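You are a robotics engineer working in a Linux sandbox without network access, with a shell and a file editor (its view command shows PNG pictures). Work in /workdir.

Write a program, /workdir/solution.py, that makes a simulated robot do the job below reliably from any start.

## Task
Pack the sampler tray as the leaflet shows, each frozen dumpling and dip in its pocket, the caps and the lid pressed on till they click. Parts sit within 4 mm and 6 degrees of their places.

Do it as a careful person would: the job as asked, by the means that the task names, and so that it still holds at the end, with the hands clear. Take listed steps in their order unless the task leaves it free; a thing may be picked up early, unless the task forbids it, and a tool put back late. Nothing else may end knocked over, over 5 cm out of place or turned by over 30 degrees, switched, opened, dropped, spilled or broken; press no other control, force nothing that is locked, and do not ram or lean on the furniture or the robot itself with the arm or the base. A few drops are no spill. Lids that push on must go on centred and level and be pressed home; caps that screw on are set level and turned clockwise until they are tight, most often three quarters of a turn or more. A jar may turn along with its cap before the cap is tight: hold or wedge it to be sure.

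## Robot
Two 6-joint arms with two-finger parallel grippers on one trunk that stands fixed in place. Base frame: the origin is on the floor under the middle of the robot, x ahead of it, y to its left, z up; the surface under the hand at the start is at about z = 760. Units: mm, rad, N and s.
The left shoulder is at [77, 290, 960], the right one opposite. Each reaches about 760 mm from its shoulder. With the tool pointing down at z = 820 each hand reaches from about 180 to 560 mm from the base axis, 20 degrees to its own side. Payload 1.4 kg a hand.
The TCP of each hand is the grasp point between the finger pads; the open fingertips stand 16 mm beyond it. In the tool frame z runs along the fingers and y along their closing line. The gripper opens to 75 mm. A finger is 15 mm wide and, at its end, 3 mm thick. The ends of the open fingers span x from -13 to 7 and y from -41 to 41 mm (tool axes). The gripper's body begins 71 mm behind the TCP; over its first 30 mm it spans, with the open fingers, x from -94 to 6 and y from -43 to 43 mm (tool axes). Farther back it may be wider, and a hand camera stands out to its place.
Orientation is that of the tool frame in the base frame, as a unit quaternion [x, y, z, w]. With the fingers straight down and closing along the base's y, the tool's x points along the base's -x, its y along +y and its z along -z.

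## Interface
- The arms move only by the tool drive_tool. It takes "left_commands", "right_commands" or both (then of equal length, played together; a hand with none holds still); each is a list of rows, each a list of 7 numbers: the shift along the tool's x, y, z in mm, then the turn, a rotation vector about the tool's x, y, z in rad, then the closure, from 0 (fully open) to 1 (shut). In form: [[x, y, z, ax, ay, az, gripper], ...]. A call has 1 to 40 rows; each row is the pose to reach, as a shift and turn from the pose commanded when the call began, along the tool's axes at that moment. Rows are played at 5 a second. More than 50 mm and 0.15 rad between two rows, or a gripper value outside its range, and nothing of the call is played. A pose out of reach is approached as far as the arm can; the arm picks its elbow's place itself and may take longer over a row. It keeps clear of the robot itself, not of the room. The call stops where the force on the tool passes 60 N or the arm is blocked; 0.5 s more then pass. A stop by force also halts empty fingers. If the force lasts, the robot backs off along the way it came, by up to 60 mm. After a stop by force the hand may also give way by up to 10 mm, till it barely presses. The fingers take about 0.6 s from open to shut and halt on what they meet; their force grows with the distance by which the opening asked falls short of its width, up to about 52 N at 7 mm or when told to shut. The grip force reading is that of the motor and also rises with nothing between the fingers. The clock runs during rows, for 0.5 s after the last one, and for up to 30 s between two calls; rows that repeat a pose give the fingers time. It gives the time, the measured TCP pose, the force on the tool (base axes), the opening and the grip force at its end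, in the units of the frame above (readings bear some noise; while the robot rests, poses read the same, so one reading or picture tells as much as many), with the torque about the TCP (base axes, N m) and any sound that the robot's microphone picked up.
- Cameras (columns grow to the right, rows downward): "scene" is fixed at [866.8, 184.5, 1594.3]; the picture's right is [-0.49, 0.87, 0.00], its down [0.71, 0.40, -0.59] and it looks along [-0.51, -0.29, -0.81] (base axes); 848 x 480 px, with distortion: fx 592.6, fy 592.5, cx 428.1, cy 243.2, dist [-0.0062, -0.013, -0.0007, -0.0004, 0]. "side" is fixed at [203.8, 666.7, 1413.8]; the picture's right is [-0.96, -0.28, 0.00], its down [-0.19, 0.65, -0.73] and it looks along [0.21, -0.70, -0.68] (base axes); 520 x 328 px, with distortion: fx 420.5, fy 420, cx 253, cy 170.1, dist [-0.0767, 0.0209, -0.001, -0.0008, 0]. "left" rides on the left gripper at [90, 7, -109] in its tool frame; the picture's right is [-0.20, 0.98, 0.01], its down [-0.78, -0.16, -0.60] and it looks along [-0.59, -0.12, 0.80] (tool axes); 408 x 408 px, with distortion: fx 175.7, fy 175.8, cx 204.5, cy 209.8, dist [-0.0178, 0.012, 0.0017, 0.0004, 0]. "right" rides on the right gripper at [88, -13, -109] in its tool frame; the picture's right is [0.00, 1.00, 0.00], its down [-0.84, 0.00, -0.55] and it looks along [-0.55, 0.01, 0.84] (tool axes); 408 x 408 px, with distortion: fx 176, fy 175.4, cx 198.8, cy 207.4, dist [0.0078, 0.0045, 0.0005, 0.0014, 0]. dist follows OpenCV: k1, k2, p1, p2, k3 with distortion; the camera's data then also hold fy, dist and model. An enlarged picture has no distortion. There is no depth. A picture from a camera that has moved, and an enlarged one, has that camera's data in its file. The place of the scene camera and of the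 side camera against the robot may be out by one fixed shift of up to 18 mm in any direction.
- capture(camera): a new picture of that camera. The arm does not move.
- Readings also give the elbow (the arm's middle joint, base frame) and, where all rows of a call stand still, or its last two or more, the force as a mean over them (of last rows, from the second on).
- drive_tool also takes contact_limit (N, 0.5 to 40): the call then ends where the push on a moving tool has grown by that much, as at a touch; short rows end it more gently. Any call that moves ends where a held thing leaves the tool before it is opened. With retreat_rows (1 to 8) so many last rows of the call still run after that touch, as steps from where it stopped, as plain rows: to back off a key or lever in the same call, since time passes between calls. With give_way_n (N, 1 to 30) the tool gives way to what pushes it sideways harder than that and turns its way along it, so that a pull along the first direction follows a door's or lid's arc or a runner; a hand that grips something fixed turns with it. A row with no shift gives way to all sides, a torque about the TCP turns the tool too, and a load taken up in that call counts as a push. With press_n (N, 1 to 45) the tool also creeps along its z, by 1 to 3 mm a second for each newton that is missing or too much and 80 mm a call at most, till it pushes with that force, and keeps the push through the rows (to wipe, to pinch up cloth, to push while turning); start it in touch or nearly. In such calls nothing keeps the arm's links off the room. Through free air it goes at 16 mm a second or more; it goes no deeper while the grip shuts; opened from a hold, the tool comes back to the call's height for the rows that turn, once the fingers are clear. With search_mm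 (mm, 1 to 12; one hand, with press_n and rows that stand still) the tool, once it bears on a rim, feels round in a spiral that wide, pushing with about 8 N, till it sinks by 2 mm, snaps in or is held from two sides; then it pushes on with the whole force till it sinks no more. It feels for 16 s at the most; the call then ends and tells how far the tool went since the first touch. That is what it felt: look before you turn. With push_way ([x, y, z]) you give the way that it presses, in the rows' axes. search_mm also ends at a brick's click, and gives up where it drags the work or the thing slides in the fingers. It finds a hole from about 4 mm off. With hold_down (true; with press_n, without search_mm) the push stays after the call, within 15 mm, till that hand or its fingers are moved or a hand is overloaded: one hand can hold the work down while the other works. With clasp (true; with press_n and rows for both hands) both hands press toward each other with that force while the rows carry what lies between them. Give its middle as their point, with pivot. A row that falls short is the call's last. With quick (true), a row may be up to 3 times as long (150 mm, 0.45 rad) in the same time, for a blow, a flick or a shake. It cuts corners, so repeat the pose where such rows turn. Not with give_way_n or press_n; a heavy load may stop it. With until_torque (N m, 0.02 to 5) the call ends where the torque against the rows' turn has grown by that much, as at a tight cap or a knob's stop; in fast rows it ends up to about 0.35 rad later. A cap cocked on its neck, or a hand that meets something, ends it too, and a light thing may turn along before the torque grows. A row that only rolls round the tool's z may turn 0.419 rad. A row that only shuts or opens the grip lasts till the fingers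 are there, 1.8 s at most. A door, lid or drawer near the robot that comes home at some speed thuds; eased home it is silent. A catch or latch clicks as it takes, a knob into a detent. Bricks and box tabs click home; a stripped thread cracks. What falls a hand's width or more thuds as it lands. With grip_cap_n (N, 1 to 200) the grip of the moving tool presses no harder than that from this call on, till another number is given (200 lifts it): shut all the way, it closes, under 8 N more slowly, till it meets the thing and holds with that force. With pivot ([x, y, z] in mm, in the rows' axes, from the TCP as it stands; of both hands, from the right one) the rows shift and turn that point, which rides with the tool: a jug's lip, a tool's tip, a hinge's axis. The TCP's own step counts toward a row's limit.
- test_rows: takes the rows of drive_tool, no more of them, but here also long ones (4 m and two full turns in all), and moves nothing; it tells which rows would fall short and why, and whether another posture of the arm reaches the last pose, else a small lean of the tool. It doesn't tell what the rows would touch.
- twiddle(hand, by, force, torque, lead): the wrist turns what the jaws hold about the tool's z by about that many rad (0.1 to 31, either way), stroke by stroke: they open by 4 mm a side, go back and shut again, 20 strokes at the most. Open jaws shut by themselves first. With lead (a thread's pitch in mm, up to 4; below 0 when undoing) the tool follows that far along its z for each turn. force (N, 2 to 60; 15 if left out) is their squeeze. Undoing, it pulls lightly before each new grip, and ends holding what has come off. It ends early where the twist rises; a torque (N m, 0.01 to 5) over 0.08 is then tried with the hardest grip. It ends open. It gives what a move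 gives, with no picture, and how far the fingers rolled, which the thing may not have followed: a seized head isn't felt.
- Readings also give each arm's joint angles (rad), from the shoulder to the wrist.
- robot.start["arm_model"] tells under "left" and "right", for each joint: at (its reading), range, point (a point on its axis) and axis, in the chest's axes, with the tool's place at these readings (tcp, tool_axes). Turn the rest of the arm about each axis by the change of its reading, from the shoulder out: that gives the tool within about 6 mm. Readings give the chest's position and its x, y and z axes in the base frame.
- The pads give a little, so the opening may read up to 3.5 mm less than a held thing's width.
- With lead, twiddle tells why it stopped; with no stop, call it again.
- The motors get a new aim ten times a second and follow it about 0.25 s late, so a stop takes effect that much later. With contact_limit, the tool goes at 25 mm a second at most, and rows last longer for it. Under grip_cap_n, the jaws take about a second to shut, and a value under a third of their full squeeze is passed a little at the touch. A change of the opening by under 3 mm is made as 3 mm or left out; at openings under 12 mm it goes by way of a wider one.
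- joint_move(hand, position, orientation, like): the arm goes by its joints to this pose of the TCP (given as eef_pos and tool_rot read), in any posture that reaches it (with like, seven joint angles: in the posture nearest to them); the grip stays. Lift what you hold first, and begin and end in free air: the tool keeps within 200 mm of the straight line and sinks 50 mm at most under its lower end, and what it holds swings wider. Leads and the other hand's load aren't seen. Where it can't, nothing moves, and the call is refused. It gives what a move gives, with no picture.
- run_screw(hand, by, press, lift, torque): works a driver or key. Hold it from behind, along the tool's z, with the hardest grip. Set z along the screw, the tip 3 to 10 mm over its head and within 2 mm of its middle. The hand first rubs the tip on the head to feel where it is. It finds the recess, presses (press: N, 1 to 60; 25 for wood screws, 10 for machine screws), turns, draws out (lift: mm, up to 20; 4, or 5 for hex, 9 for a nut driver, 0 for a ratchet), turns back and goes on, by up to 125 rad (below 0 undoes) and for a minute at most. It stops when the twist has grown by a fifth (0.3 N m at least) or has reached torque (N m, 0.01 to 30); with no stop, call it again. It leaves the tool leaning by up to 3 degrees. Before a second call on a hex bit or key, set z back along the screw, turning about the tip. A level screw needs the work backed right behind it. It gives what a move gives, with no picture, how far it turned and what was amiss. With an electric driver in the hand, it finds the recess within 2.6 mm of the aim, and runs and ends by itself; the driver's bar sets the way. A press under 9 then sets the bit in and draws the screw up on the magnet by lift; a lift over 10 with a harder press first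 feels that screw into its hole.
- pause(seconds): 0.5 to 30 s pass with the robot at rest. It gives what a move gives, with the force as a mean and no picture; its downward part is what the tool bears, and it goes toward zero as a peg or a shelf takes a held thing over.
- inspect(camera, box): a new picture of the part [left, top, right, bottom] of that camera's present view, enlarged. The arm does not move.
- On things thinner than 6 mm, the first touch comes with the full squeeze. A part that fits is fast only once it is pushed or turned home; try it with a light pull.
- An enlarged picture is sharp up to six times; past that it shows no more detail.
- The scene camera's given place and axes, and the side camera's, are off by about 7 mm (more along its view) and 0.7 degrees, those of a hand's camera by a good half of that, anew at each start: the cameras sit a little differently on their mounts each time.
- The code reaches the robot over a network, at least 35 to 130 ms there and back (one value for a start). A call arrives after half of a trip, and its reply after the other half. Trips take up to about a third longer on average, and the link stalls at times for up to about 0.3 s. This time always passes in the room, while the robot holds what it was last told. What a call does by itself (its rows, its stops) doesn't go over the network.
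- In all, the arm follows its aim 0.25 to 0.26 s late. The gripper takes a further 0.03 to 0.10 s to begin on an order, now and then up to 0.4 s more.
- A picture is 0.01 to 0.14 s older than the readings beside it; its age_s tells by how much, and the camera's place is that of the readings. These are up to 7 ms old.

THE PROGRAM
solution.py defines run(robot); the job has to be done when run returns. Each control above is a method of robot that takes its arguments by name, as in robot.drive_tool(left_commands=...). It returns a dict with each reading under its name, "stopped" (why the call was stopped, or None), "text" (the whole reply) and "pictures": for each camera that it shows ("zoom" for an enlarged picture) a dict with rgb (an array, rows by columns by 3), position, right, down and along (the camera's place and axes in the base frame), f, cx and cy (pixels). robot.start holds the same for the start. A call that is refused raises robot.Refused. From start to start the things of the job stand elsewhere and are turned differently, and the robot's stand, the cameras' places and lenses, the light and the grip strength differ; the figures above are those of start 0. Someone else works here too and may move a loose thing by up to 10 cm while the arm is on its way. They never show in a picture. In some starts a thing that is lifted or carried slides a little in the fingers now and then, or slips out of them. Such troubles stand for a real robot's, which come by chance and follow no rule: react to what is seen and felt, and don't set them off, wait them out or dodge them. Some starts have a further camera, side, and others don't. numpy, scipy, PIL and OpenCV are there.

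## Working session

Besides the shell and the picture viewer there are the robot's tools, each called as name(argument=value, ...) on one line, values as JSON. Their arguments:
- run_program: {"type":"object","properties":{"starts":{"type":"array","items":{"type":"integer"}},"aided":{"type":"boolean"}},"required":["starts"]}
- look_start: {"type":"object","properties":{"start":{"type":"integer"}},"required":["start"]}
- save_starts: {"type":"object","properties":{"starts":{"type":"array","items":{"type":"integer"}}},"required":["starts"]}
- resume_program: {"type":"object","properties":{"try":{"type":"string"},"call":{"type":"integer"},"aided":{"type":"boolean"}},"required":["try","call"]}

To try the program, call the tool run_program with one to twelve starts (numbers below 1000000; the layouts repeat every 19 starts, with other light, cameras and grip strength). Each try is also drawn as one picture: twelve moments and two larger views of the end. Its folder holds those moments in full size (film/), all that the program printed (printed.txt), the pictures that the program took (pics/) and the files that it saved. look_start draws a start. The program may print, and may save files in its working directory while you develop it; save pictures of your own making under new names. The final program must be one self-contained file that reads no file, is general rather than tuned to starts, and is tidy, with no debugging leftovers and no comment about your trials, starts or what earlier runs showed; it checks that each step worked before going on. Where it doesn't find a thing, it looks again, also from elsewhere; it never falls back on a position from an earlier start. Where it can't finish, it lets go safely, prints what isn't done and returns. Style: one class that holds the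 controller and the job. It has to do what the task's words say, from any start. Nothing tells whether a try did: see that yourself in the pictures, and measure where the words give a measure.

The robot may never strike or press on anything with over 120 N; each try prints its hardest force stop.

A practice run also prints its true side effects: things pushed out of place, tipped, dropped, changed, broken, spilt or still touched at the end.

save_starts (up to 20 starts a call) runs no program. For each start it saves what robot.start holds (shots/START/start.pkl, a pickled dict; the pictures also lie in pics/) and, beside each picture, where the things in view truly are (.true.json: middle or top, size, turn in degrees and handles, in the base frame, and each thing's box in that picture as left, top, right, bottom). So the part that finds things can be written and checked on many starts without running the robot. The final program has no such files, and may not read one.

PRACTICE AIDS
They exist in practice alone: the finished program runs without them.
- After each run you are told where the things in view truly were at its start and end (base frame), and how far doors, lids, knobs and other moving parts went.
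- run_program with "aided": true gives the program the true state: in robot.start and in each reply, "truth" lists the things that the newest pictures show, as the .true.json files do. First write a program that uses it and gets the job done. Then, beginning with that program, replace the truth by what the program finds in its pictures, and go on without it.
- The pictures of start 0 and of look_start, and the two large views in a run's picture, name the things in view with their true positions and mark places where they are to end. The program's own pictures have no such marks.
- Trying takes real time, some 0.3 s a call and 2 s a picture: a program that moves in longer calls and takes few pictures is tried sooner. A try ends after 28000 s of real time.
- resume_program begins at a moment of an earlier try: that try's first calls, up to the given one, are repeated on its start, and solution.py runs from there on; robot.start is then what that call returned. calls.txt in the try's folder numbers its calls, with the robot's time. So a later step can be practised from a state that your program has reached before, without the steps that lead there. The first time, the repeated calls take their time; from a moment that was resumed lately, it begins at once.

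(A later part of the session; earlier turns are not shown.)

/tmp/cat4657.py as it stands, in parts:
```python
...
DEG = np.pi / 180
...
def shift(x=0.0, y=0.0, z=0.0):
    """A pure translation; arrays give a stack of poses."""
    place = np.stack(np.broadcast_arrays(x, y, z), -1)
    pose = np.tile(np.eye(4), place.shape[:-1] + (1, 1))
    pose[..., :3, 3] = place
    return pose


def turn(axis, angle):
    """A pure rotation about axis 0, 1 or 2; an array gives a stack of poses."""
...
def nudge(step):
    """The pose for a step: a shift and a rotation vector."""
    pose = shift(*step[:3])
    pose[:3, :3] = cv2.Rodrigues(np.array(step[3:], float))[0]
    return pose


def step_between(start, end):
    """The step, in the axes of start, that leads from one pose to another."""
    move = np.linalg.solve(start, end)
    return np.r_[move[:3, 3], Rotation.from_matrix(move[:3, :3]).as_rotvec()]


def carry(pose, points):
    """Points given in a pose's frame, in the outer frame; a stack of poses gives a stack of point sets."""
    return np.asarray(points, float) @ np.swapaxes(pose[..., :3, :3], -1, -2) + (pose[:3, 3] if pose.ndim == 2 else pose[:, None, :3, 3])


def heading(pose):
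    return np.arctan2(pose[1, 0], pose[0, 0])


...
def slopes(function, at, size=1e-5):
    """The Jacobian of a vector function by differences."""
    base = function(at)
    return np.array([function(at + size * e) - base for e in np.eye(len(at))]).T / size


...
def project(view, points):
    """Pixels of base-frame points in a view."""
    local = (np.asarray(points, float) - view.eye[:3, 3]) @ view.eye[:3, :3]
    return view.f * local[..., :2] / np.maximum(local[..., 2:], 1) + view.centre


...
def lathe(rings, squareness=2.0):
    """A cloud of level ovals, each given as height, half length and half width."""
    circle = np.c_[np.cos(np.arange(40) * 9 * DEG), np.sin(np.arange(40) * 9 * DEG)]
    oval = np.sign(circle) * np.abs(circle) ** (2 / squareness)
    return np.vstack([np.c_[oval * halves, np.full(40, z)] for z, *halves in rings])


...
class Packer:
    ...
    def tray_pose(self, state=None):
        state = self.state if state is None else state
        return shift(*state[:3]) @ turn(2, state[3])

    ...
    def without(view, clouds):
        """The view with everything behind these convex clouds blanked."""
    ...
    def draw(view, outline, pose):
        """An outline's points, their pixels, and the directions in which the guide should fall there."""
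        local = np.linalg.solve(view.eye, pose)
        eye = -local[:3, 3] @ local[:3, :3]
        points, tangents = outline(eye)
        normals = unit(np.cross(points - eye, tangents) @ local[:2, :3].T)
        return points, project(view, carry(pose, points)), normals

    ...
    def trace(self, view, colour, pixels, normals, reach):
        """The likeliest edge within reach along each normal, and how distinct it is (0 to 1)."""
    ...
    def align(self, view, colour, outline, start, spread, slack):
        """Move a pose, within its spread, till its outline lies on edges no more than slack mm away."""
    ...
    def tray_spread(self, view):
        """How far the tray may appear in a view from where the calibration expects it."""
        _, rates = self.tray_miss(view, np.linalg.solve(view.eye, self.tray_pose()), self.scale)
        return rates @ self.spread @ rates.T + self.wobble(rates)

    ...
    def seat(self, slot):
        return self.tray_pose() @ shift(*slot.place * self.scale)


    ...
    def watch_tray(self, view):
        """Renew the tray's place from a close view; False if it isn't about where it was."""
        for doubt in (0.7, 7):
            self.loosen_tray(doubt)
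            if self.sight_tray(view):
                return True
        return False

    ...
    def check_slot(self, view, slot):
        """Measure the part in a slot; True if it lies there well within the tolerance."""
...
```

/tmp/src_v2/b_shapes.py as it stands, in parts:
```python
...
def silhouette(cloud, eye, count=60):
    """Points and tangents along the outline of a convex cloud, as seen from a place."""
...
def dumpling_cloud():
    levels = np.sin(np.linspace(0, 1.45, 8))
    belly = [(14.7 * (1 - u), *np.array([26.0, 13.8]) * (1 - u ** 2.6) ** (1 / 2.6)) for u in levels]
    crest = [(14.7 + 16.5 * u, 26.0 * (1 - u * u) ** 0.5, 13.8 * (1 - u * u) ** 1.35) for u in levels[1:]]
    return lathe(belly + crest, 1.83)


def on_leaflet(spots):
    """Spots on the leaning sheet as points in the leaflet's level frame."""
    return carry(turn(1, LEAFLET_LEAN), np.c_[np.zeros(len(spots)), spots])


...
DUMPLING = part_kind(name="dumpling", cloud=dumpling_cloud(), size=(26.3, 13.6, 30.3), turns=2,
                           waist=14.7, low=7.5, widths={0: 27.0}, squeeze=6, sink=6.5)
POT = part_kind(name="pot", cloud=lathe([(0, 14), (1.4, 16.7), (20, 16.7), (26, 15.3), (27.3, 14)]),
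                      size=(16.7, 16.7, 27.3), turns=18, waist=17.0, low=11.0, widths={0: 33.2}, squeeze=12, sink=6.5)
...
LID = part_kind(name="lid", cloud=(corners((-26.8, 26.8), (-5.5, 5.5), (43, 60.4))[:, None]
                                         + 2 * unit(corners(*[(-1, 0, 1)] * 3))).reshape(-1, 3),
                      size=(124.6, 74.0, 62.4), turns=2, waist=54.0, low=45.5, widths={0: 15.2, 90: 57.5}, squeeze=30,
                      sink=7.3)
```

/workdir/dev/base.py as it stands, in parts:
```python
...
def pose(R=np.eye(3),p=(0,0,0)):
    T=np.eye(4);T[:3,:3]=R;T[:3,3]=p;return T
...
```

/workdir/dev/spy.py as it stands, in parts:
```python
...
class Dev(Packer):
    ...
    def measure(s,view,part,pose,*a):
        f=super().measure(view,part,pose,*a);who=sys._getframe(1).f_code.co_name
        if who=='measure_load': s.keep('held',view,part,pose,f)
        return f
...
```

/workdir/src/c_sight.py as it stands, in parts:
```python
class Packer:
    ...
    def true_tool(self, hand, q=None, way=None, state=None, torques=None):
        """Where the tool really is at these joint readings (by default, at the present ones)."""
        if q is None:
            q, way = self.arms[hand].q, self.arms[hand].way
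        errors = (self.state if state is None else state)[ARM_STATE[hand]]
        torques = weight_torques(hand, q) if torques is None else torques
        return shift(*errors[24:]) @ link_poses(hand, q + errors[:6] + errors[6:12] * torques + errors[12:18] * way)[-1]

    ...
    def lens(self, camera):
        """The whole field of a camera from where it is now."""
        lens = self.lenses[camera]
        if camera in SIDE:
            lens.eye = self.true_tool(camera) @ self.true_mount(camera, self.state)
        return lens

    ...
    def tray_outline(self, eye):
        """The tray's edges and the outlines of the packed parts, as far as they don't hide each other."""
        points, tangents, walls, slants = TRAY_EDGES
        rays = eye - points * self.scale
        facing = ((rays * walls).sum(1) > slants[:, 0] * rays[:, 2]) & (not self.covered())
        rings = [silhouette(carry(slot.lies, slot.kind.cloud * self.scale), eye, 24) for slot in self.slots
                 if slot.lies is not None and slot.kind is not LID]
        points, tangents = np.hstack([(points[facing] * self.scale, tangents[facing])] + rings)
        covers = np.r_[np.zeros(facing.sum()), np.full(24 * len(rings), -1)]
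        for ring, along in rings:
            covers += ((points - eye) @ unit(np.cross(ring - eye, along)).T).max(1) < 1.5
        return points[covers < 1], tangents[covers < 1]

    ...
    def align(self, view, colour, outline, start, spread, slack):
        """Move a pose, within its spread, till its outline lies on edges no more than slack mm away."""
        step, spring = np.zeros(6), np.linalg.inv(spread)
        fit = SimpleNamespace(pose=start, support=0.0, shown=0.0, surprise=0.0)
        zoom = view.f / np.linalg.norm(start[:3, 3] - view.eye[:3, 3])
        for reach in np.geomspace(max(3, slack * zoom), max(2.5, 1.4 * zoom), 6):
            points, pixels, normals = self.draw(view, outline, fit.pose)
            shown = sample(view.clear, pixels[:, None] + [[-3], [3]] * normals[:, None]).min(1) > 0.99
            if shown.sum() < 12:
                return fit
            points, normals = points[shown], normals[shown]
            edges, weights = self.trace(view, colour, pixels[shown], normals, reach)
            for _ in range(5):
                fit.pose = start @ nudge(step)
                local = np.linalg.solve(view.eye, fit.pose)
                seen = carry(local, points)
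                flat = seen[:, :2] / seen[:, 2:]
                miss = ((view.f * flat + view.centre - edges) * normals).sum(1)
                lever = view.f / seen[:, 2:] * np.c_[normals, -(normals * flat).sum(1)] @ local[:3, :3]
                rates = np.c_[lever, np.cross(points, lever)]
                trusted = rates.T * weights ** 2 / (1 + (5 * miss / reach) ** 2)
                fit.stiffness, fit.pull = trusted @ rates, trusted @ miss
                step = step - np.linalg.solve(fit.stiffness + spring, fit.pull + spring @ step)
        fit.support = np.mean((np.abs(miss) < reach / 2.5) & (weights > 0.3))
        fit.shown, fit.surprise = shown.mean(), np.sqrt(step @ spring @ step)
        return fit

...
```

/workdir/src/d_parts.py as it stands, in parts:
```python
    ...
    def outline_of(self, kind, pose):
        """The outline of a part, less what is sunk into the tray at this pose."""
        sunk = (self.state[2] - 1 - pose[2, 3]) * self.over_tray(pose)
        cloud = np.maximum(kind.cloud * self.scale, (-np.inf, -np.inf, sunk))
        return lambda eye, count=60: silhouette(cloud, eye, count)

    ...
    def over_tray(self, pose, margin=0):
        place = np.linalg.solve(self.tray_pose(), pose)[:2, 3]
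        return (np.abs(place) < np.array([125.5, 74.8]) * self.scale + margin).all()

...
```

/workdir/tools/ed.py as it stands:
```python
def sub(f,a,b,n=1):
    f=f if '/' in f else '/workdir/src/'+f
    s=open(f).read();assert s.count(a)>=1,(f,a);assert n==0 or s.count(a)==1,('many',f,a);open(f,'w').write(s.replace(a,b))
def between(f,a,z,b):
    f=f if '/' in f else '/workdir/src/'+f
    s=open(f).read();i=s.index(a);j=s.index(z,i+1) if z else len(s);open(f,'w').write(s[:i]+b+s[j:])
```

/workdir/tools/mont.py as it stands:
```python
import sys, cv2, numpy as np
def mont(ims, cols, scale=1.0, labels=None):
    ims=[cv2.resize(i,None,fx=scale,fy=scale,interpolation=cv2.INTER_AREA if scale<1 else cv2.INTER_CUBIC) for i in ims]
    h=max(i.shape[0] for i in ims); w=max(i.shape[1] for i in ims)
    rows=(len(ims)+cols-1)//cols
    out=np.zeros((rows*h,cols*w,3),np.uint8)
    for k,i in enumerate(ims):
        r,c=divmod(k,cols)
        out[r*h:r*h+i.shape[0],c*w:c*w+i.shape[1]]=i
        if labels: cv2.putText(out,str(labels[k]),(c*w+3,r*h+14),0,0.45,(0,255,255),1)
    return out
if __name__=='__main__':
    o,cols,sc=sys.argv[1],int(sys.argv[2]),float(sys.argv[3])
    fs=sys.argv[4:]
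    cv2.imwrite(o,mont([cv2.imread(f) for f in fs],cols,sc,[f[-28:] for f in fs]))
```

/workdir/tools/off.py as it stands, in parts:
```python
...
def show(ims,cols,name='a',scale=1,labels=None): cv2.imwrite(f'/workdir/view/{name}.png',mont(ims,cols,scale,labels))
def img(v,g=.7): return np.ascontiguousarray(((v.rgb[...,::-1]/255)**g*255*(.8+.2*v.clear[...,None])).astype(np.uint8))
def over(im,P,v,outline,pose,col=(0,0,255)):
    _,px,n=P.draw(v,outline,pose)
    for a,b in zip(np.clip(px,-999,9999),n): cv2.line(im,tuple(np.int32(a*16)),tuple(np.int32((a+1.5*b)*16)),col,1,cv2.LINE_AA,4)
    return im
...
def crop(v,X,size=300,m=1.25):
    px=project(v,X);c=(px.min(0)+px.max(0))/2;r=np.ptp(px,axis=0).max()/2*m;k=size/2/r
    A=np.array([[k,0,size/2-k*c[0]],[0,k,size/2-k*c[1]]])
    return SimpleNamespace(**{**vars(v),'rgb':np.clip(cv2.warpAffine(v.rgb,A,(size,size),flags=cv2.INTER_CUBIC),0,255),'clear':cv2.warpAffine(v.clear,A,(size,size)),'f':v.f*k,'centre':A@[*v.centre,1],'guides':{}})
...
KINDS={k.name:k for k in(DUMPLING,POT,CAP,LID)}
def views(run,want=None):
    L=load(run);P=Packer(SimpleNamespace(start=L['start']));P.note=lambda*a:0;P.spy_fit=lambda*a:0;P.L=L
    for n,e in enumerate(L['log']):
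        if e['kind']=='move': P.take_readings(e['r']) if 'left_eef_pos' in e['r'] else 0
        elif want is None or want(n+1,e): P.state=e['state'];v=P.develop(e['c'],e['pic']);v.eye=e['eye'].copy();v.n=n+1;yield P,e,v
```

resume_program(try="014_start55", call=521, aided=true)

```text
start 55: the program ran to its end; ended at 772 s after 105 calls; force stops 0; side effects: none; picture: runs/015_start55/film.png
truly, at the start (base frame, mm): black sampler tray middle [395.0, -38.0, 769.0], turned -77.0 degrees; frozen white dumpling middle [349.0, 260.0, 782.0], turned 175.0 degrees; frozen white dumpling middle [288.0, 239.0, 782.0], turned 74.0 degrees; frozen white dumpling middle [389.0, 350.0, 782.0], turned -62.0 degrees; frozen green dumpling middle [335.0, 337.0, 782.0], turned -8.0 degrees; frozen green dumpling middle [266.0, 319.0, 782.0], turned 137.0 degrees; frozen green dumpling middle [361.0, 187.0, 782.0], turned -138.0 degrees; frozen purple dumpling middle [292.0, 167.0, 782.0], turned 88.0 degrees; frozen purple dumpling middle [404.0, 245.0, 782.0], turned -112.0 degrees; frozen purple dumpling middle [416.0, 167.0, 782.0], turned -59.0 degrees; red dip pot middle [280.0, -143.0, 776.0], turned -96.0 degrees; yellow dip pot middle [252.0, 40.0, 776.0], turned 154.0 degrees; white pot cap middle [263.0, -16.0, 768.0], turned 131.0 degrees; white pot cap middle [315.0, -243.0, 768.0], turned 78.0 degrees; clear sampler lid middle [514.0, -342.0, 794.0], turned -147.0 degrees; frozen dumpling tray middle [346.0, 247.0, 768.0], turned -82.0 degrees
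truly, at the end (base frame, mm): black sampler tray middle [412.0, -34.0, 769.0], turned -80.0 degrees; frozen white dumpling middle [408.0, -13.0, 783.0], turned 104.0 degrees; frozen white dumpling middle [461.0, -63.0, 783.0], turned 97.0 degrees; frozen white dumpling middle [354.0, 41.0, 783.0], turned 101.0 degrees; frozen green dumpling middle [451.0, -5.0, 783.0], turned -80.0 degrees; frozen green dumpling middle [397.0, 48.0, 783.0], turned 101.0 degrees; frozen green dumpling middle [376.0, -81.0, 783.0], turned 100.0 degrees; frozen purple dumpling middle [440.0, 58.0, 783.0], turned 104.0 degrees; frozen purple dumpling middle [367.0, -18.0, 783.0], turned -80.0 degrees; frozen purple dumpling middle [418.0, -74.0, 783.0], turned -77.0 degrees; red dip pot middle [397.0, -131.0, 781.0], turned -76.0 degrees; yellow dip pot middle [461.0, -121.0, 781.0], turned 157.0 degrees; white pot cap middle [263.0, -16.0, 768.0], turned 131.0 degrees; white pot cap middle [315.0, -243.0, 768.0], turned 78.0 degrees; clear sampler lid middle [514.0, -342.0, 794.0], turned -147.0 degrees; dumpling middle [666.0, -64.0, 774.0]
```

```bash
cd /workdir && cat > tools/t_shape2.py <<'E'
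from off import *
def dump(A,B,z0,pl,pa,pb,H,e):
    u=np.sin(np.linspace(0,1.45,8))
    return lathe([(z0*(1-u),A*(1-u**pl)**(1/pl),B*(1-u**pl)**(1/pl)) for u in u]+[(z0+(H-z0)*u,A*(1-u**2)**pa,B*(1-u**2)**pb) for u in u[1:]],e)
def pot(r1,r2,z2,r3,z3,r4,H): return lathe([(5.5,r1),(z2,r2),(z3,r3),(H,r4)])
K={'dumpling':(dump,[26.,13.8,14.7,2.6,.5,1.35,31.2,1.83]),'pot':(pot,[16.7,16.7,20,15.3,26,14,27.3])}
O={};ims=[]
for P,e,v in views('015_start55',lambda n,e:e['tag']):
    S=pickle.loads(list(P.L['snaps'].values())[-1]);SL=[t for t in S['slots'] if t.lies is not None];P.spread=S['spread']
    for t in SL: t.kind=KINDS[t.kind.name]
    if e['tag']=='wide':
        w=P.without(v,[carry(P.tray_pose()@t.lies,t.kind.cloud*P.scale) for t in SL]);f=P.align(w,'grey',P.tray_outline,P.tray_pose(),P.tray_spread(v)*9,4)
        eye=P.tray_pose()@np.linalg.solve(f.pose,v.eye);ok=f.support>.72;print(v.hand,'%.2f %.2f'%(f.support,f.shown),step_between(P.tray_pose(),f.pose)/[1,1,1,DEG,DEG,DEG],P.scale);continue
    if not ok: continue
    v.eye=eye
    for i,t in enumerate(SL):
        f=P.measure(v,t,P.tray_pose()@t.lies,(2,2,2,.01,.01,4));res=v.f/np.linalg.norm(f.pose[:3,3]-v.eye[:3,3])
        if f.shown<.95 or f.support<.6: continue
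        ol=P.outline_of(t.kind,f.pose);X,px,n=P.draw(v,ol,f.pose);ed,w=P.trace(v,t.colour,px,n,4);c=crop(v,carry(f.pose,t.kind.cloud),200);ims.append((t.kind.name,res,over(img(c,.9),P,c,ol,f.pose),"%.2f"%f.support))
        O.setdefault(t.kind.name,{}).setdefault(i,[P.seat(t)@turn(2,heading(t.lies)),P.scale,[]])[2].append((SimpleNamespace(eye=v.eye,f=v.f,centre=v.centre),ed,n,w,res))
for t in e['truth']:
    if 'tilt' in t: print(t['name'],t['size'],t['foot_top_z'],t['tilt'])
for k,(fn,g) in K.items():
    g=np.array(g,float);g0=g.copy();sg=np.where(g<3,.5,2.);OO=list(O[k].values())
    def res(o,cl,d):
        out=[]
        for i,(v,e,n,w,r) in enumerate(o[2]):
            T=o[0]@nudge([d[0],d[1],0,0,0,d[2]/30]);out.append((((project(v,carry(T,cl*o[1]))+d[3+2*i:5+2*i]*r)@n.T).max(0)-(e*n).sum(1))*w/r/.3)
        return np.concatenate(out+[d[3:]/.15,d[:3]/5])
    D=[np.zeros(3+2*len(o[2])) for o in OO]
    for it in range(7):
        cl=fn(*g);dcl=[fn(*(g+1e-2*e)) for e in np.eye(len(g))];A=np.diag(1/sg**2);b=(g-g0)/sg**2;R=[]
        for o,d in zip(OO,D):
            r=res(o,cl,d);w=1/np.sqrt(1+r**2);J=slopes(lambda x:res(o,cl,x),d,1e-2)*w[:,None];Jg=np.array([(res(o,c,d)-r)/1e-2*w for c in dcl]).T
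            d-=np.linalg.lstsq(J,r*w,rcond=None)[0];Jg-=J@np.linalg.lstsq(J,Jg,rcond=None)[0];A+=Jg.T@Jg;b+=Jg.T@(r*w);R.append(r)
        if it>0: g-=np.linalg.solve(A,b)
        print(k,len(OO),sum(len(o[2]) for o in OO),g,np.percentile(np.abs(np.concatenate(R))*.3,(50,80,95)),np.concatenate([d[3:] for d in D]).std())
    print(np.array([d[:3] for d in D]))
I=sum([sorted([i for i in ims if i[0]==k],key=lambda i:-i[1])[:n*3:3] for k,n in(('dumpling',16),('pot',8))],[])
show([i[2] for i in I],8,'a',1,[i[3] for i in I])
E
time python tools/t_shape2.py
```

```text
right 0.80 0.42 [ 0.4   0.23 -0.73 -0.06  0.09 -0.27] 1.0038787932646704
right 0.78 0.24 [ 0.87 -0.84 -0.44 -0.03 -0.06 -0.08] 1.0038787932646704
right 0.65 0.45 [ 1.82  0.75 -1.24  0.06 -0.3  -0.27] 1.0038787932646704
right 0.72 0.42 [-0.7   0.69  0.27 -0.06  0.22 -0.04] 1.0038787932646704
right 0.90 0.08 [ 1.32 -1.23 -0.86 -0.18 -0.22 -0.08] 1.0038787932646704
right 0.97 0.23 [-0.68  0.95  0.18 -0.12  0.02  0.02] 1.0038787932646704
right 0.88 0.36 [-0.24  1.08  0.83  0.05  0.05 -0.15] 1.0038787932646704
right 1.00 0.06 [ 0.32 -0.46 -0.81 -0.07 -0.12  0.04] 1.0038787932646704
right 0.72 0.34 [-0.51  0.62  0.06  0.01  0.14 -0.13] 1.0038787932646704
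right 0.96 0.34 [ 1.62  0.6  -0.62  0.01 -0.21 -0.19] 1.0038787932646704
right 0.75 0.42 [ 0.67  0.26  0.03  0.03  0.14 -0.19] 1.0038787932646704
right 0.97 0.21 [ 0.61 -0.15 -0.55 -0.16 -0.1  -0.12] 1.0038787932646704
right 0.90 0.34 [ 0.63  0.29 -0.26 -0.02 -0.07 -0.17] 1.0038787932646704
left 0.82 0.46 [ 0.39 -1.27 -0.58 -0.27  0.1   0.09] 1.0038787932646704
left 0.95 0.28 [-0.64 -0.39 -2.47 -0.15  0.25  0.17] 1.0038787932646704
left 0.96 0.34 [ 0.48  1.7   0.58  0.08 -0.06 -0.13] 1.0038787932646704
left 0.95 0.34 [-0.86  0.9  -1.03 -0.08  0.11  0.28] 1.0038787932646704
left 0.31 0.27 [ 3.42  0.05  0.73 -0.   -0.25  0.21] 1.0038787932646704
left 0.81 0.37 [ 0.12 -0.33 -0.44 -0.12  0.05  0.05] 1.0038787932646704
left 0.80 0.47 [ 0.45  0.05  0.48 -0.08  0.06  0.04] 1.0038787932646704
left 0.77 0.36 [-0.28 -0.01 -0.41 -0.14  0.04 -0.02] 1.0038787932646704
left 0.97 0.26 [-0.66 -0.07 -2.05 -0.28  0.24  0.28] 1.0038787932646704
left 0.89 0.34 [ 0.2   0.13  0.6  -0.06 -0.02 -0.03] 1.0038787932646704
left 0.00 0.00 [-0.  0.  0.  0. -0. -0.] 1.0038787932646704
left 0.76 0.39 [ 0.1  -0.94 -0.92 -0.17  0.07 -0.  ] 1.0038787932646704
left 0.00 0.00 [-0.  0.  0.  0. -0. -0.] 1.0038787932646704
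black sampler tray [253.0, 151.0, 12.0] [763.0, 774.0] 0
frozen white dumpling [53.0, 27.0, 30.0] [768.0, 798.0] 0
frozen white dumpling [53.0, 27.0, 30.0] [768.0, 798.0] 0
frozen white dumpling [53.0, 27.0, 30.0] [768.0, 798.0] 0
frozen green dumpling [53.0, 27.0, 30.0] [768.0, 798.0] 0
frozen green dumpling [53.0, 27.0, 30.0] [768.0, 798.0] 0
frozen green dumpling [53.0, 27.0, 30.0] [768.0, 798.0] 0
frozen purple dumpling [53.0, 27.0, 30.0] [768.0, 798.0] 0
frozen purple dumpling [53.0, 27.0, 30.0] [768.0, 798.0] 0
frozen purple dumpling [53.0, 27.0, 30.0] [768.0, 798.0] 0
red dip pot [34.0, 34.0, 27.0] [768.0, 795.0] 0
yellow dip pot [34.0, 34.0, 27.0] [768.0, 795.0] 0
white pot cap [38.0, 38.0, 10.0] [763.0, 773.0] 0
white pot cap [38.0, 38.0, 10.0] [763.0, 773.0] 0
clear sampler lid [250.0, 148.0, 63.0] [763.0, 825.0] 0
dumpling 9 150 [26.   13.8  14.7   2.6   0.5   1.35 31.2   1.83] [1.31 2.29 3.16] 0.16853271026116437
dumpling 9 150 [26.16 13.95 13.26  2.68  0.5   1.37 30.9   1.85] [0.77 1.56 2.32] 0.3454232499467451
dumpling 9 150 [26.17 14.02 13.07  2.82  0.51  1.46 30.63  1.85] [0.48 0.95 1.62] 0.37709734451241494
dumpling 9 150 [26.16 14.02 13.29  2.94  0.52  1.59 30.47  1.84] [0.36 0.82 1.51] 0.3414907465977882
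dumpling 9 150 [26.15 14.02 13.39  3.01  0.52  1.69 30.33  1.84] [0.28 0.75 1.49] 0.31277256993133457
dumpling 9 150 [26.15 14.01 13.44  3.07  0.52  1.76 30.22  1.84] [0.25 0.73 1.5 ] 0.2901759903139751
dumpling 9 150 [26.14 14.   13.48  3.1   0.52  1.81 30.16  1.84] [0.24 0.72 1.5 ] 0.2746356177046352
[[ 1.39 -0.72  0.09]
 [ 1.04 -0.02  0.03]
 [ 1.5  -1.26  0.11]
 [-0.15  1.83  0.12]
 [ 1.74 -0.74 -0.11]
 [ 1.37  0.32  0.1 ]
 [ 2.1  -1.3  -0.03]
 [-1.09 -0.72 -0.15]
 [-1.23 -0.92 -0.06]]
pot 2 37 [16.7 16.7 20.  15.3 26.  14.  27.3] [0.65 1.11 1.52] 0.13705046751503394
pot 2 37 [16.79 16.78 20.17 15.24 26.04 14.02 27.26] [0.42 0.83 1.41] 0.24167131147029047
pot 2 37 [16.84 16.82 20.02 15.26 26.03 14.15 27.16] [0.31 0.67 1.4 ] 0.3032792703003482
pot 2 37 [16.87 16.83 20.03 15.31 25.98 14.21 27.13] [0.26 0.63 1.4 ] 0.3424698788696289
pot 2 37 [16.88 16.85 19.96 15.33 25.95 14.27 27.08] [0.23 0.62 1.43] 0.3702788352026183
pot 2 37 [16.87 16.85 19.94 15.33 25.93 14.26 27.07] [0.22 0.61 1.45] 0.39507290273782986
pot 2 37 [16.88 16.86 19.94 15.33 25.93 14.28 27.05] [0.2  0.6  1.45] 0.4086510975840684
[[ 0.1   0.87 -1.82]
 [-0.42 -0.17  0.6 ]]
real	0m9.809s
user	0m9.663s
sys	0m0.088s
```

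View /workdir/view/a.png

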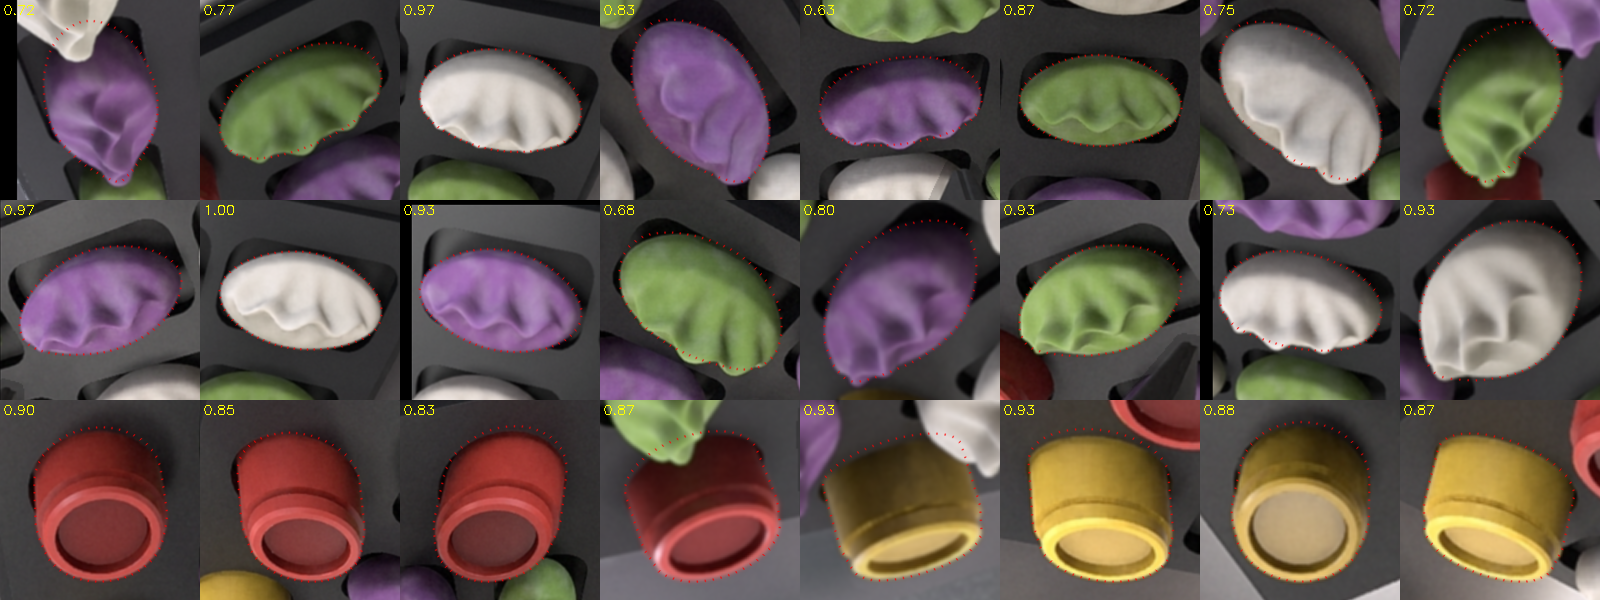

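```bash
cd /workdir && cat > /tmp/t2.py <<'E'
import sys;sys.path.insert(0,"/workdir/tools")
from off import *
ims=[]
for P,e,v in views('015_start55',lambda n,e:e['tag']):
    S=pickle.loads(list(P.L['snaps'].values())[-1]);SL=[t for t in S['slots'] if t.lies is not None];P.spread=S['spread']
    for t in SL: t.kind=KINDS[t.kind.name]
    if e['tag']=='wide':
        w=P.without(v,[carry(P.tray_pose()@t.lies,t.kind.cloud*P.scale) for t in SL]);f=P.align(w,'grey',P.tray_outline,P.tray_pose(),P.tray_spread(v)*9,4)
        eye=P.tray_pose()@np.linalg.solve(f.pose,v.eye);ok=f.support>.85 and f.shown>.3;continue
    if not ok: continue
    v.eye=eye
    for t in SL[9:]:
        f=P.measure(v,t,P.tray_pose()@t.lies,(2,2,.01,.01,.01,4))
        if f.shown<.95: continue
        c=crop(v,carry(f.pose,t.kind.cloud),400,1.7);ims.append(over(over(img(c,.6),P,c,P.outline_of(t.kind,f.pose),P.seat(t),(0,255,0)),P,c,P.tray_outline,P.tray_pose()))
show(ims[:8],4)
E
python /tmp/t2.py
```

```text
(no output)
```

View /workdir/view/a.png

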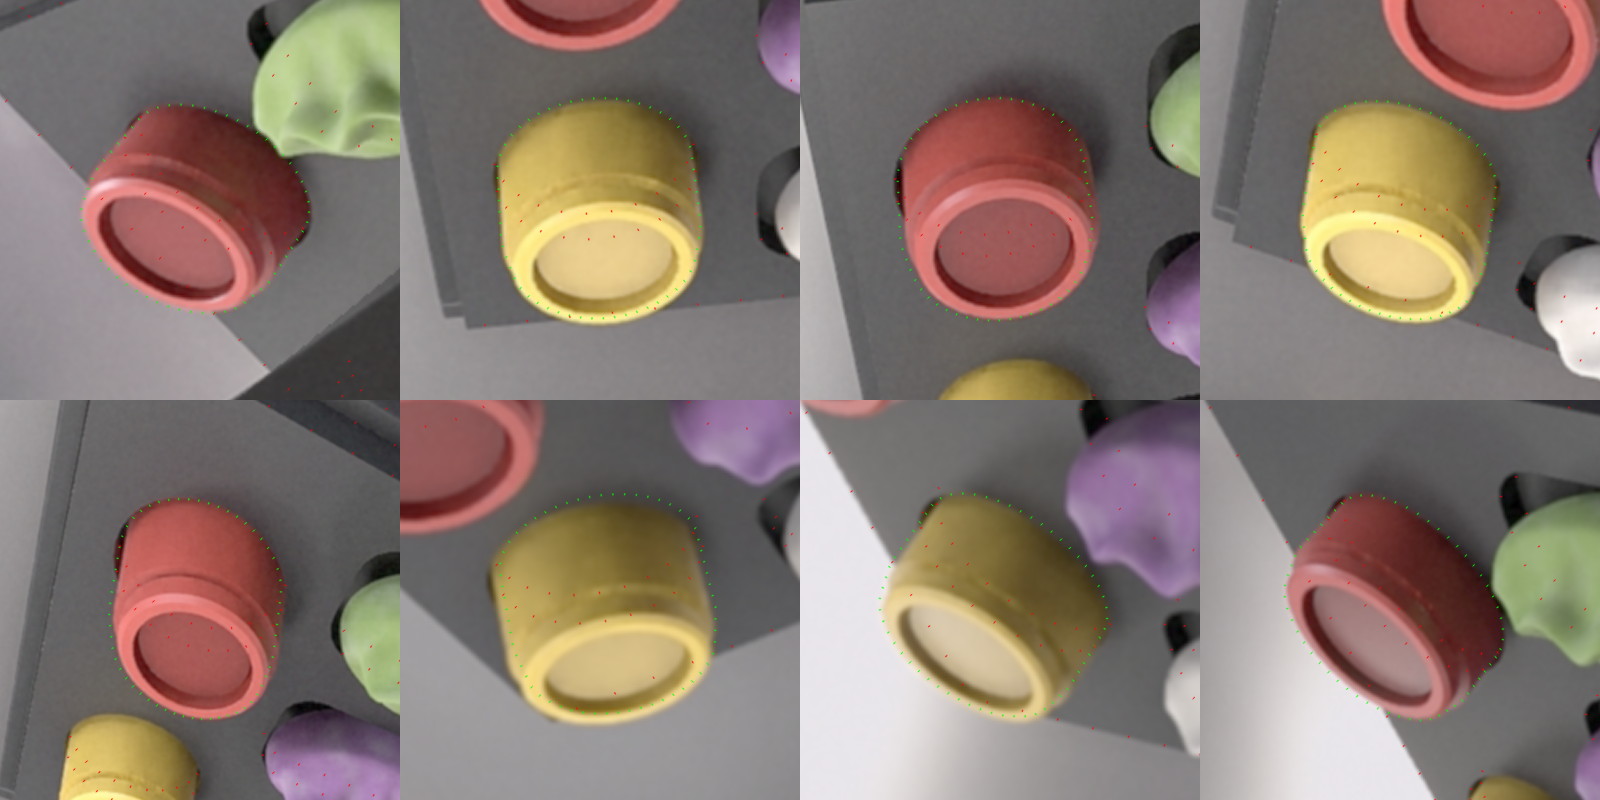

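```bash
cd /workdir && sed -i 's/ok=f.support>.72;print.*;continue/ok=f.support>.75 and f.shown>.3;continue/; s/range(7):/range(22):/; s/(2,2,2,.01,.01,4)/(2,2,.01,.01,.01,4)/; s/        print(k,len(OO)/        it%7==0 and print(k,len(OO)/; s/    if .tilt. in t: print.*/    pass/' tools/t_shape2.py && python tools/t_shape2.py; cat tools/t_z.py
```

```text
dumpling 9 89 [26.   13.8  14.7   2.6   0.5   1.35 31.2   1.83] [1.29 2.22 3.02] 0.15230269103873623
dumpling 9 89 [26.17 14.09 13.46  2.93  0.52  1.77 30.35  1.85] [0.23 0.69 1.42] 0.26710197456374973
dumpling 9 89 [26.17 14.09 13.4   2.97  0.51  1.84 30.23  1.85] [0.22 0.67 1.41] 0.24730172700856182
dumpling 9 89 [26.18 14.09 13.35  2.97  0.51  1.84 30.21  1.85] [0.22 0.67 1.39] 0.2454722463852962
[[ 1.45 -0.68  0.22]
 [ 1.52 -1.23  0.12]
 [-0.09  1.79  0.12]
 [ 1.48  0.18  0.11]
 [-1.1  -0.8   0.03]
 [ 1.09 -0.12  0.02]
 [ 1.71 -0.76  0.05]
 [-1.28 -0.96 -0.04]
 [ 2.08 -1.28  0.07]]
pot 2 22 [16.7 16.7 20.  15.3 26.  14.  27.3] [0.56 1.05 1.47] 0.12984038871606454
pot 2 22 [16.86 16.85 20.09 15.25 26.06 14.15 27.09] [0.19 0.49 1.26] 0.4323884555703793
pot 2 22 [16.86 16.85 20.08 15.24 26.01 14.15 27.06] [0.19 0.49 1.27] 0.4420063968563193
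pot 2 22 [16.87 16.86 20.03 15.25 26.   14.14 27.07] [0.19 0.49 1.27] 0.44394688832860224
[[ 0.03  0.77  1.16]
 [-0.33 -0.07  0.63]]
from off import *
import collections
def job(run):
    R=[]
    for P,e,v in views(run,lambda n,e:n<600 and any(f['who'] in('confirm','locate','check_slot') and f['support']>.7 for f in e['fits'])):
        for f in e['fits']:
            if f['support']<.7: continue
            part=SimpleNamespace(kind=KINDS[f['kind']],colour=f['colour']);z=P.table+(4*P.scale if f['kind']=='dumpling' else 0)
            if f['who']=='check_slot': z=P.state[2]-6.5*P.scale
            g=P.measure(v,part,f['pose'],(8,8,8,.3,.3,10));g=P.measure(v,part,g.pose,(8,8,8,.3,.3,10))
            if g.support>.75: R.append((run,f['who'],f['kind'],f['colour'],g.pose[2,3]-z,(g.pose[2,3]-z)/(v.eye[2,3]-z-14)*100,g.support-f['support']))
    return R
from multiprocessing import Pool
G=collections.defaultdict(list)
for R in Pool(2).map(job,['012_start17','012_start32','012_start37'],1):
    for r in R: G[r[1:4]+r[:1]].append(r[4:])
for k in sorted(G): a=np.array(G[k]);print(*k,len(a),a.mean(0),a.std(0))
```

```bash
cd /workdir && cat > tools/t_z.py <<'E'
from off import *
import collections
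def job(run):
    R=[];tt=None
    for P,e,v in views(run,lambda n,e:any(f['who'] in('confirm','locate','check_slot','held') and f['support']>.7 for f in e['fits'])):
        tt=([t for t in e['truth'] if 'black' in t['name']] or [tt or [t for t in P.L['start']['truth'] if 'black' in t['name']][0]])[0]
        for f in e['fits']:
            if f['support']<.7 or f['who']=='gather': continue
            part=SimpleNamespace(kind=KINDS[f['kind']],colour=f['colour']);z=P.table+(4*P.scale if f['kind']=='dumpling' else 0);who=f['who']
            if who=='check_slot': z=P.state[2]+{'cap':15.3,'lid':-5.5}.get(f['kind'],-6.5)*P.scale
            if who in('held','measure_load'):
                if not P.over_tray(f['pose']): continue
                t=min((t for t in e['truth'] if 'tilt' in t and f['kind'] in t['name'] and 'tray' not in t['name'] and ('cap' in t['name'])==(f['kind']=='cap')),key=lambda t:np.linalg.norm(t['centre'][:2]-f['pose'][:2,3]));z=P.table+t['foot_top_z'][0]-tt['foot_top_z'][0]
            g=P.measure(v,part,f['pose'],(8,8,8,.3,.3,10));g=P.measure(v,part,g.pose,(8,8,8,.3,.3,10)) if who!='check_slot' else g
            if g.support>.75: R.append((run,who,f['kind'],f['colour'],g.pose[2,3]-z,g.support-f['support']))
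    return R
from multiprocessing import Pool
G=collections.defaultdict(list)
for R in Pool(2).map(job,sys.argv[1:],1):
    for r in R: G[r[1:4]].append(r[4:])
for k in sorted(G): a=np.array(G[k]);print(*k,len(a),a.mean(0),a.std(0))
E
python tools/t_z.py 014_start53 014_start55 014_start56 > /tmp/z1; cat > /tmp/e1.py <<'E'
import sys;sys.path.insert(0,'/workdir/tools')
from ed import *
between('b_shapes.py','    belly = [','def on_leaflet','''    belly = [(13.5 * (1 - u), *np.array([26.15, 14.0]) * (1 - u ** 3) ** (1 / 3)) for u in levels]
    crest = [(13.5 + 16.9 * u, 26.15 * (1 - u * u) ** 0.5, 14.0 * (1 - u * u) ** 1.7) for u in levels[1:]]
    return lathe(belly + crest, 1.85)


''')
sub('b_shapes.py','(1.4, 16.7), (20, 16.7), (26, 15.3), (27.3, 14)','(1.4, 16.85), (20, 16.85), (26, 15.3), (27.1, 14.15)')
sub('b_shapes.py','waist=14.7','waist=13.5')
E
python /tmp/e1.py; python tools/t_z.py 014_start53 014_start55 014_start56 > /tmp/z2; paste /tmp/z1 <(sed 's/^[a-z_ ]*//' /tmp/z2) | column -t -s$'\t'
```

```text
bash: column: command not found
```

```bash
cd /workdir && paste /tmp/z1 <(sed 's/^[a-z_ ]*//' /tmp/z2)
```

```text
check_slot cap white 2 [0.17 0.01] [0.03 0.01]	2 [0.17 0.01] [0.03 0.01]
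check_slot dumpling green 3 [ 0.08 -0.02] [0.19 0.01]	3 [-0.34 -0.01] [0.15 0.01]
check_slot dumpling purple 3 [ 0.2  -0.01] [0.24 0.01]	3 [-0.3  -0.02] [0.16 0.01]
check_slot dumpling white 9 [0.01 0.01] [0.42 0.02]	9 [-0.31  0.01] [0.22 0.02]
check_slot pot red 1 [2.41 0.13] [0. 0.]	1 [1.99 0.07] [0. 0.]
confirm cap white 6 [0.44 0.01] [0.65 0.01]	6 [0.44 0.01] [0.65 0.01]
confirm dumpling green 9 [-2.91  0.  ] [0.58 0.01]	9 [-3.28 -0.  ] [0.53 0.01]
confirm dumpling purple 9 [-2.29 -0.  ] [0.79 0.01]	9 [-2.74 -0.  ] [0.7  0.02]
confirm dumpling white 33 [-2.89 -0.01] [3.24 0.03]	34 [-3.13 -0.01] [3.05 0.03]
confirm pot red 3 [ 1.79 -0.02] [1.05 0.04]	3 [ 1.39 -0.03] [0.97 0.02]
confirm pot yellow 3 [2.8  0.01] [0.82 0.01]	3 [ 2.28 -0.01] [0.69 0.01]
held cap white 5 [0.52 0.01] [1.25 0.01]	5 [0.52 0.01] [1.25 0.01]
held dumpling green 6 [-0.24 -0.  ] [0.6  0.03]	6 [0.25 0.04] [0.77 0.04]
held dumpling purple 7 [-0.04 -0.02] [0.45 0.03]	9 [ 0.54 -0.  ] [0.62 0.04]
held dumpling white 20 [-0.5   0.02] [1.34 0.04]	22 [-0.3   0.02] [1.49 0.07]
held pot red 2 [0.55 0.  ] [0.05 0.  ]	2 [ 0.37 -0.01] [0.05 0.01]
held pot yellow 2 [ 1.29 -0.03] [0.37 0.03]	2 [ 1.06 -0.01] [0.38 0.01]
locate cap white 12 [-0.73 -0.  ] [2.14 0.02]	12 [-0.73 -0.  ] [2.14 0.02]
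locate dumpling green 18 [-1.5  0. ] [1.6  0.01]	18 [-2.57  0.  ] [1.68 0.01]
locate dumpling purple 18 [-1.41 -0.  ] [1.19 0.  ]	18 [-2.57 -0.  ] [1.23 0.01]
locate dumpling white 22 [-3.81 -0.  ] [4.41 0.04]	22 [-5.14  0.01] [4.84 0.04]
locate lid teal 6 [ 1.99 -0.02] [1.38 0.03]	6 [ 1.99 -0.02] [1.38 0.03]
locate pot red 6 [1.57 0.04] [0.49 0.09]	5 [0.37 0.  ] [0.32 0.01]
locate pot yellow 6 [ 2.73 -0.01] [1.17 0.03]	6 [ 1.68 -0.01] [1.25 0.05]
```

```bash
cd /workdir && cat > /tmp/e1.py <<'E'
import sys;sys.path.insert(0,'/workdir/tools')
from ed import *
sub('b_shapes.py','(1.4, 16.85), (20, 16.85), (26, 15.3), (27.1, 14.15)','(1.4, 16.9), (20, 16.9), (26, 15.45), (27.2, 14.3)')
sub('c_sight.py','''        rings = [silhouette(carry(slot.lies, slot.kind.cloud * self.scale), eye, 24) for slot in self.slots
                 if slot.lies is not None and slot.kind is not LID]''','''        rings = [silhouette(np.maximum(carry(slot.lies, slot.kind.cloud * self.scale), (-np.inf, -np.inf, -1)), eye, 24)
                 for slot in self.slots if slot.lies is not None and slot.kind is not LID]''')
sub('c_sight.py','''        fit.shown, fit.surprise = shown.mean()''','''        fit.near = np.mean(weights > 0.3)
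        fit.shown, fit.surprise = shown.mean()''')
E
python /tmp/e1.py
cat > tools/t_tray.py <<'E'
from off import *
run=sys.argv[1];a=int(sys.argv[2]);ims=[];lab=[];LI={}
N=sorted(int(os.path.basename(f)[1:5]) for f in glob.glob(f'/workdir/runs/{run}/v*_tray.jpg'))
for P,e,v in views(run,lambda n,e:n in N):
    ks=[k for k in P.L['snaps'] if k<v.n]
    if not ks: continue
    S=pickle.loads(P.L['snaps'][max(ks)]);P.slots,P.things,P.spread=S['slots'],[],S['spread'];old=np.linalg.solve(v.eye,P.tray_pose(([x for x in P.L['log'][v.n:] if x['kind']=='pic']+[e])[0]['state']))
    for i,t in enumerate(P.slots): t.kind=KINDS[t.kind.name];t.lies=LI.get(i)
    for f in e['fits'][:1]: P.things=[SimpleNamespace(kind=KINDS[f['kind']],pose=f['start'])]
    def spy(tag,view,outline,fit,exp): P.f=fit;P.im=over(img(view),P,view,outline,fit.pose)
    P.spy_fit=spy;t0=time.time();v.eye=P.lens(v.hand).eye.copy();ok=P.watch_tray(v);f=P.f
    T=[t for t in e['truth'] if 'black' in t['name']][0];at=np.linalg.solve(P.tray_pose(),P.true_tool(v.hand))[:3,3]*(1,1,0)
    d=step_between(old@shift(*at),np.linalg.solve(v.eye,P.tray_pose())@shift(*at))/[1,1,1,DEG,DEG,DEG]
    if v.n>a: print(v.n,ok,'sup %.2f near %.2f shown %.2f sur %.1f'%(f.support,f.near,f.shown,f.surprise),(P.state[:2]-T['centre'][:2]).round(1),P.state[2].round(1),(P.state[3]/DEG).round(1),T['yaw'],d.round(1),'%.1fs'%(time.time()-t0));ims.append(P.im);lab.append(str(v.n))
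    for f in e['fits']:
        if f['who']=='check_slot':
            i=min(range(14),key=lambda i:np.linalg.norm(P.seat(P.slots[i])-f['start']));P.check_slot(v,P.slots[i]);LI[i]=P.slots[i].lies;print('  slot',i,LI[i] is not None and LI[i][:3,3]-P.slots[i].place*P.scale)
show(ims[-8:],4,'a',1,lab[-8:])
E
python tools/t_tray.py 014_start55 370
```

```text
  slot 0 [-0.64  1.3  -0.04]
  slot 1 [ 1.06 -0.84 -0.05]
  slot 2 [ 0.53  0.28 -0.05]
  slot 3 [ 1.35 -1.07 -0.1 ]
  slot 4 [ 1.32 -1.03 -0.08]
  slot 5 [ 1.21  0.62 -0.08]
379 True sup 0.91 near 0.96 shown 0.62 sur 2.3 [-1.2 -2. ] 774.4 -79.4 -79.0 [-0.1 -0.1  0.2  0.1  0.   0. ] 0.1s
381 True sup 0.85 near 0.93 shown 0.53 sur 2.5 [-1.2 -2.4] 774.4 -79.5 -79.0 [ 0.  -0.1 -0.1 -0.   0.  -0.1] 0.0s
391 True sup 0.83 near 0.92 shown 0.63 sur 2.1 [-0.6 -1.8] 774.5 -80.9 -81.0 [ 0.   0.6  0.  -0.3  0.  -0.2] 0.1s
  slot 6 [-1.22 -1.37 -0.1 ]
402 True sup 0.81 near 0.87 shown 0.46 sur 2.4 [-0.9 -1.9] 774.3 -80.7 -81.0 [-0.1  0.   0.2 -0.   0.1 -0. ] 0.0s
404 True sup 0.74 near 0.79 shown 0.40 sur 1.2 [-0.3 -1.6] 774.4 -80.6 -81.0 [-0.1 -0.  -0.   0.  -0.   0.1] 0.4s
414 True sup 0.72 near 0.79 shown 0.39 sur 1.5 [-0.1 -1.8] 774.3 -80.6 -81.0 [ 0.  -0.1 -0.1  0.  -0.   0.1] 0.3s
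426 True sup 0.70 near 0.75 shown 0.38 sur 1.8 [-0.2 -2.1] 774.4 -80.7 -81.0 [ 0.2 -0.1 -0.1  0.   0.1 -0. ] 0.4s
435 True sup 0.73 near 0.79 shown 0.38 sur 1.3 [-0.5 -2.2] 774.4 -80.7 -81.0 [ 0.1 -0.1 -0.1  0.  -0.   0. ] 0.4s
445 True sup 0.80 near 0.85 shown 0.47 sur 4.0 [-1.8 -2. ] 774.4 -80.5 -80.0 [-0.2 -0.1  0.2  0.   0.  -0. ] 0.0s
  slot 7 [ 1.97 -1.11 -0.14]
457 True sup 0.80 near 0.93 shown 0.62 sur 2.9 [-0.7 -2.1] 774.5 -80.5 -80.0 [ 0.  -0.3  0.1  0.   0.1  0. ] 0.1s
459 True sup 0.69 near 0.86 shown 0.55 sur 2.6 [-0.1 -2.4] 774.4 -80.4 -80.0 [ 0.1 -0.5  0.4  0.1  0.2  0.1] 0.4s
469 True sup 0.82 near 0.91 shown 0.67 sur 2.6 [-0.1 -3. ] 774.5 -80.1 -80.0 [-0.  -0.4  0.2  0.3  0.1  0.1] 0.1s
  slot 8 [-0.26  1.85 -0.07]
486 True sup 0.84 near 0.88 shown 0.62 sur 2.5 [ 1.1 -2.2] 774.3 -80.0 -80.0 [ 0.  -0.1  0.1  0.1 -0.  -0. ] 0.1s
488 True sup 0.72 near 0.81 shown 0.53 sur 1.6 [ 1.  -2.7] 774.3 -80.0 -80.0 [ 0.3 -0.3  0.6  0.7  0.2 -0.4] 0.4s
492 True sup 0.78 near 0.83 shown 0.62 sur 1.2 [ 0.9 -2.4] 774.1 -80.0 -80.0 [-0.1 -0.1 -0.2  0.  -0.  -0. ] 0.4s
  slot 9 [ 0.23  0.41 -0.03]
508 True sup 0.77 near 0.84 shown 0.60 sur 1.5 [ 0.6 -1.8] 774.1 -80.0 -80.0 [-0.1 -0.  -0.2  0.1 -0.  -0.1] 0.5s
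510 True sup 0.73 near 0.83 shown 0.47 sur 1.2 [ 0.2 -2.1] 774.0 -80.0 -80.0 [-0.1  0.2 -0.2  0.1 -0.  -0.1] 0.5s
521 True sup 0.77 near 0.84 shown 0.67 sur 1.1 [ 0.1 -2.2] 774.1 -80.1 -80.0 [-0.1  0.2 -0.2  0.1 -0.  -0.1] 0.5s
  slot 10 [-0.32 -0.44  0.27]
532 True sup 0.85 near 0.91 shown 0.63 sur 2.1 [ 0.3 -2.4] 774.2 -80.1 -80.0 [ 0.1 -0.1 -0.7  0.1  0.1 -0.1] 0.1s
534 True sup 0.74 near 0.92 shown 0.52 sur 3.0 [ 1.  -2.4] 774.2 -80.1 -80.0 [-0.1 -0.  -0.9  0.1 -0.2 -0.2] 0.5s
543 True sup 0.81 near 0.91 shown 0.56 sur 2.4 [ 0.9 -2.6] 774.2 -80.2 -80.0 [-0.1  0.1 -1.   0.1 -0.  -0.1] 0.1s
  slot 11 [0.11 1.71 0.43]
554 True sup 0.64 near 0.86 shown 0.45 sur 2.1 [ 1.  -2.7] 774.3 -80.3 -80.0 [ 0.4 -0.2 -1.  -0.1 -0.1 -0.3] 0.5s
566 True sup 0.69 near 0.94 shown 0.53 sur 3.7 [ 0.4 -2.7] 774.0 -80.1 -80.0 [-0.3  0.1 -1.1  0.2 -0.1 -0.2] 0.5s
568 True sup 0.63 near 0.89 shown 0.46 sur 3.0 [-0.1 -2.8] 773.9 -80.1 -80.0 [-0.2  0.3 -1.   0.2 -0.1 -0.2] 0.5s
575 True sup 0.68 near 0.89 shown 0.45 sur 2.0 [-0.1 -3.3] 774.2 -80.2 -80.0 [ 0.5  0.1 -0.5 -0.1  0.1 -0. ] 0.5s
584 True sup 0.66 near 0.89 shown 0.50 sur 3.7 [-0.3 -2.7] 774.0 -80.3 -80.0 [-4.3  0.5 -1.7  0.1  0.4 -0. ] 0.5s
  slot 12 [-0.73  1.36  0.6 ]
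```

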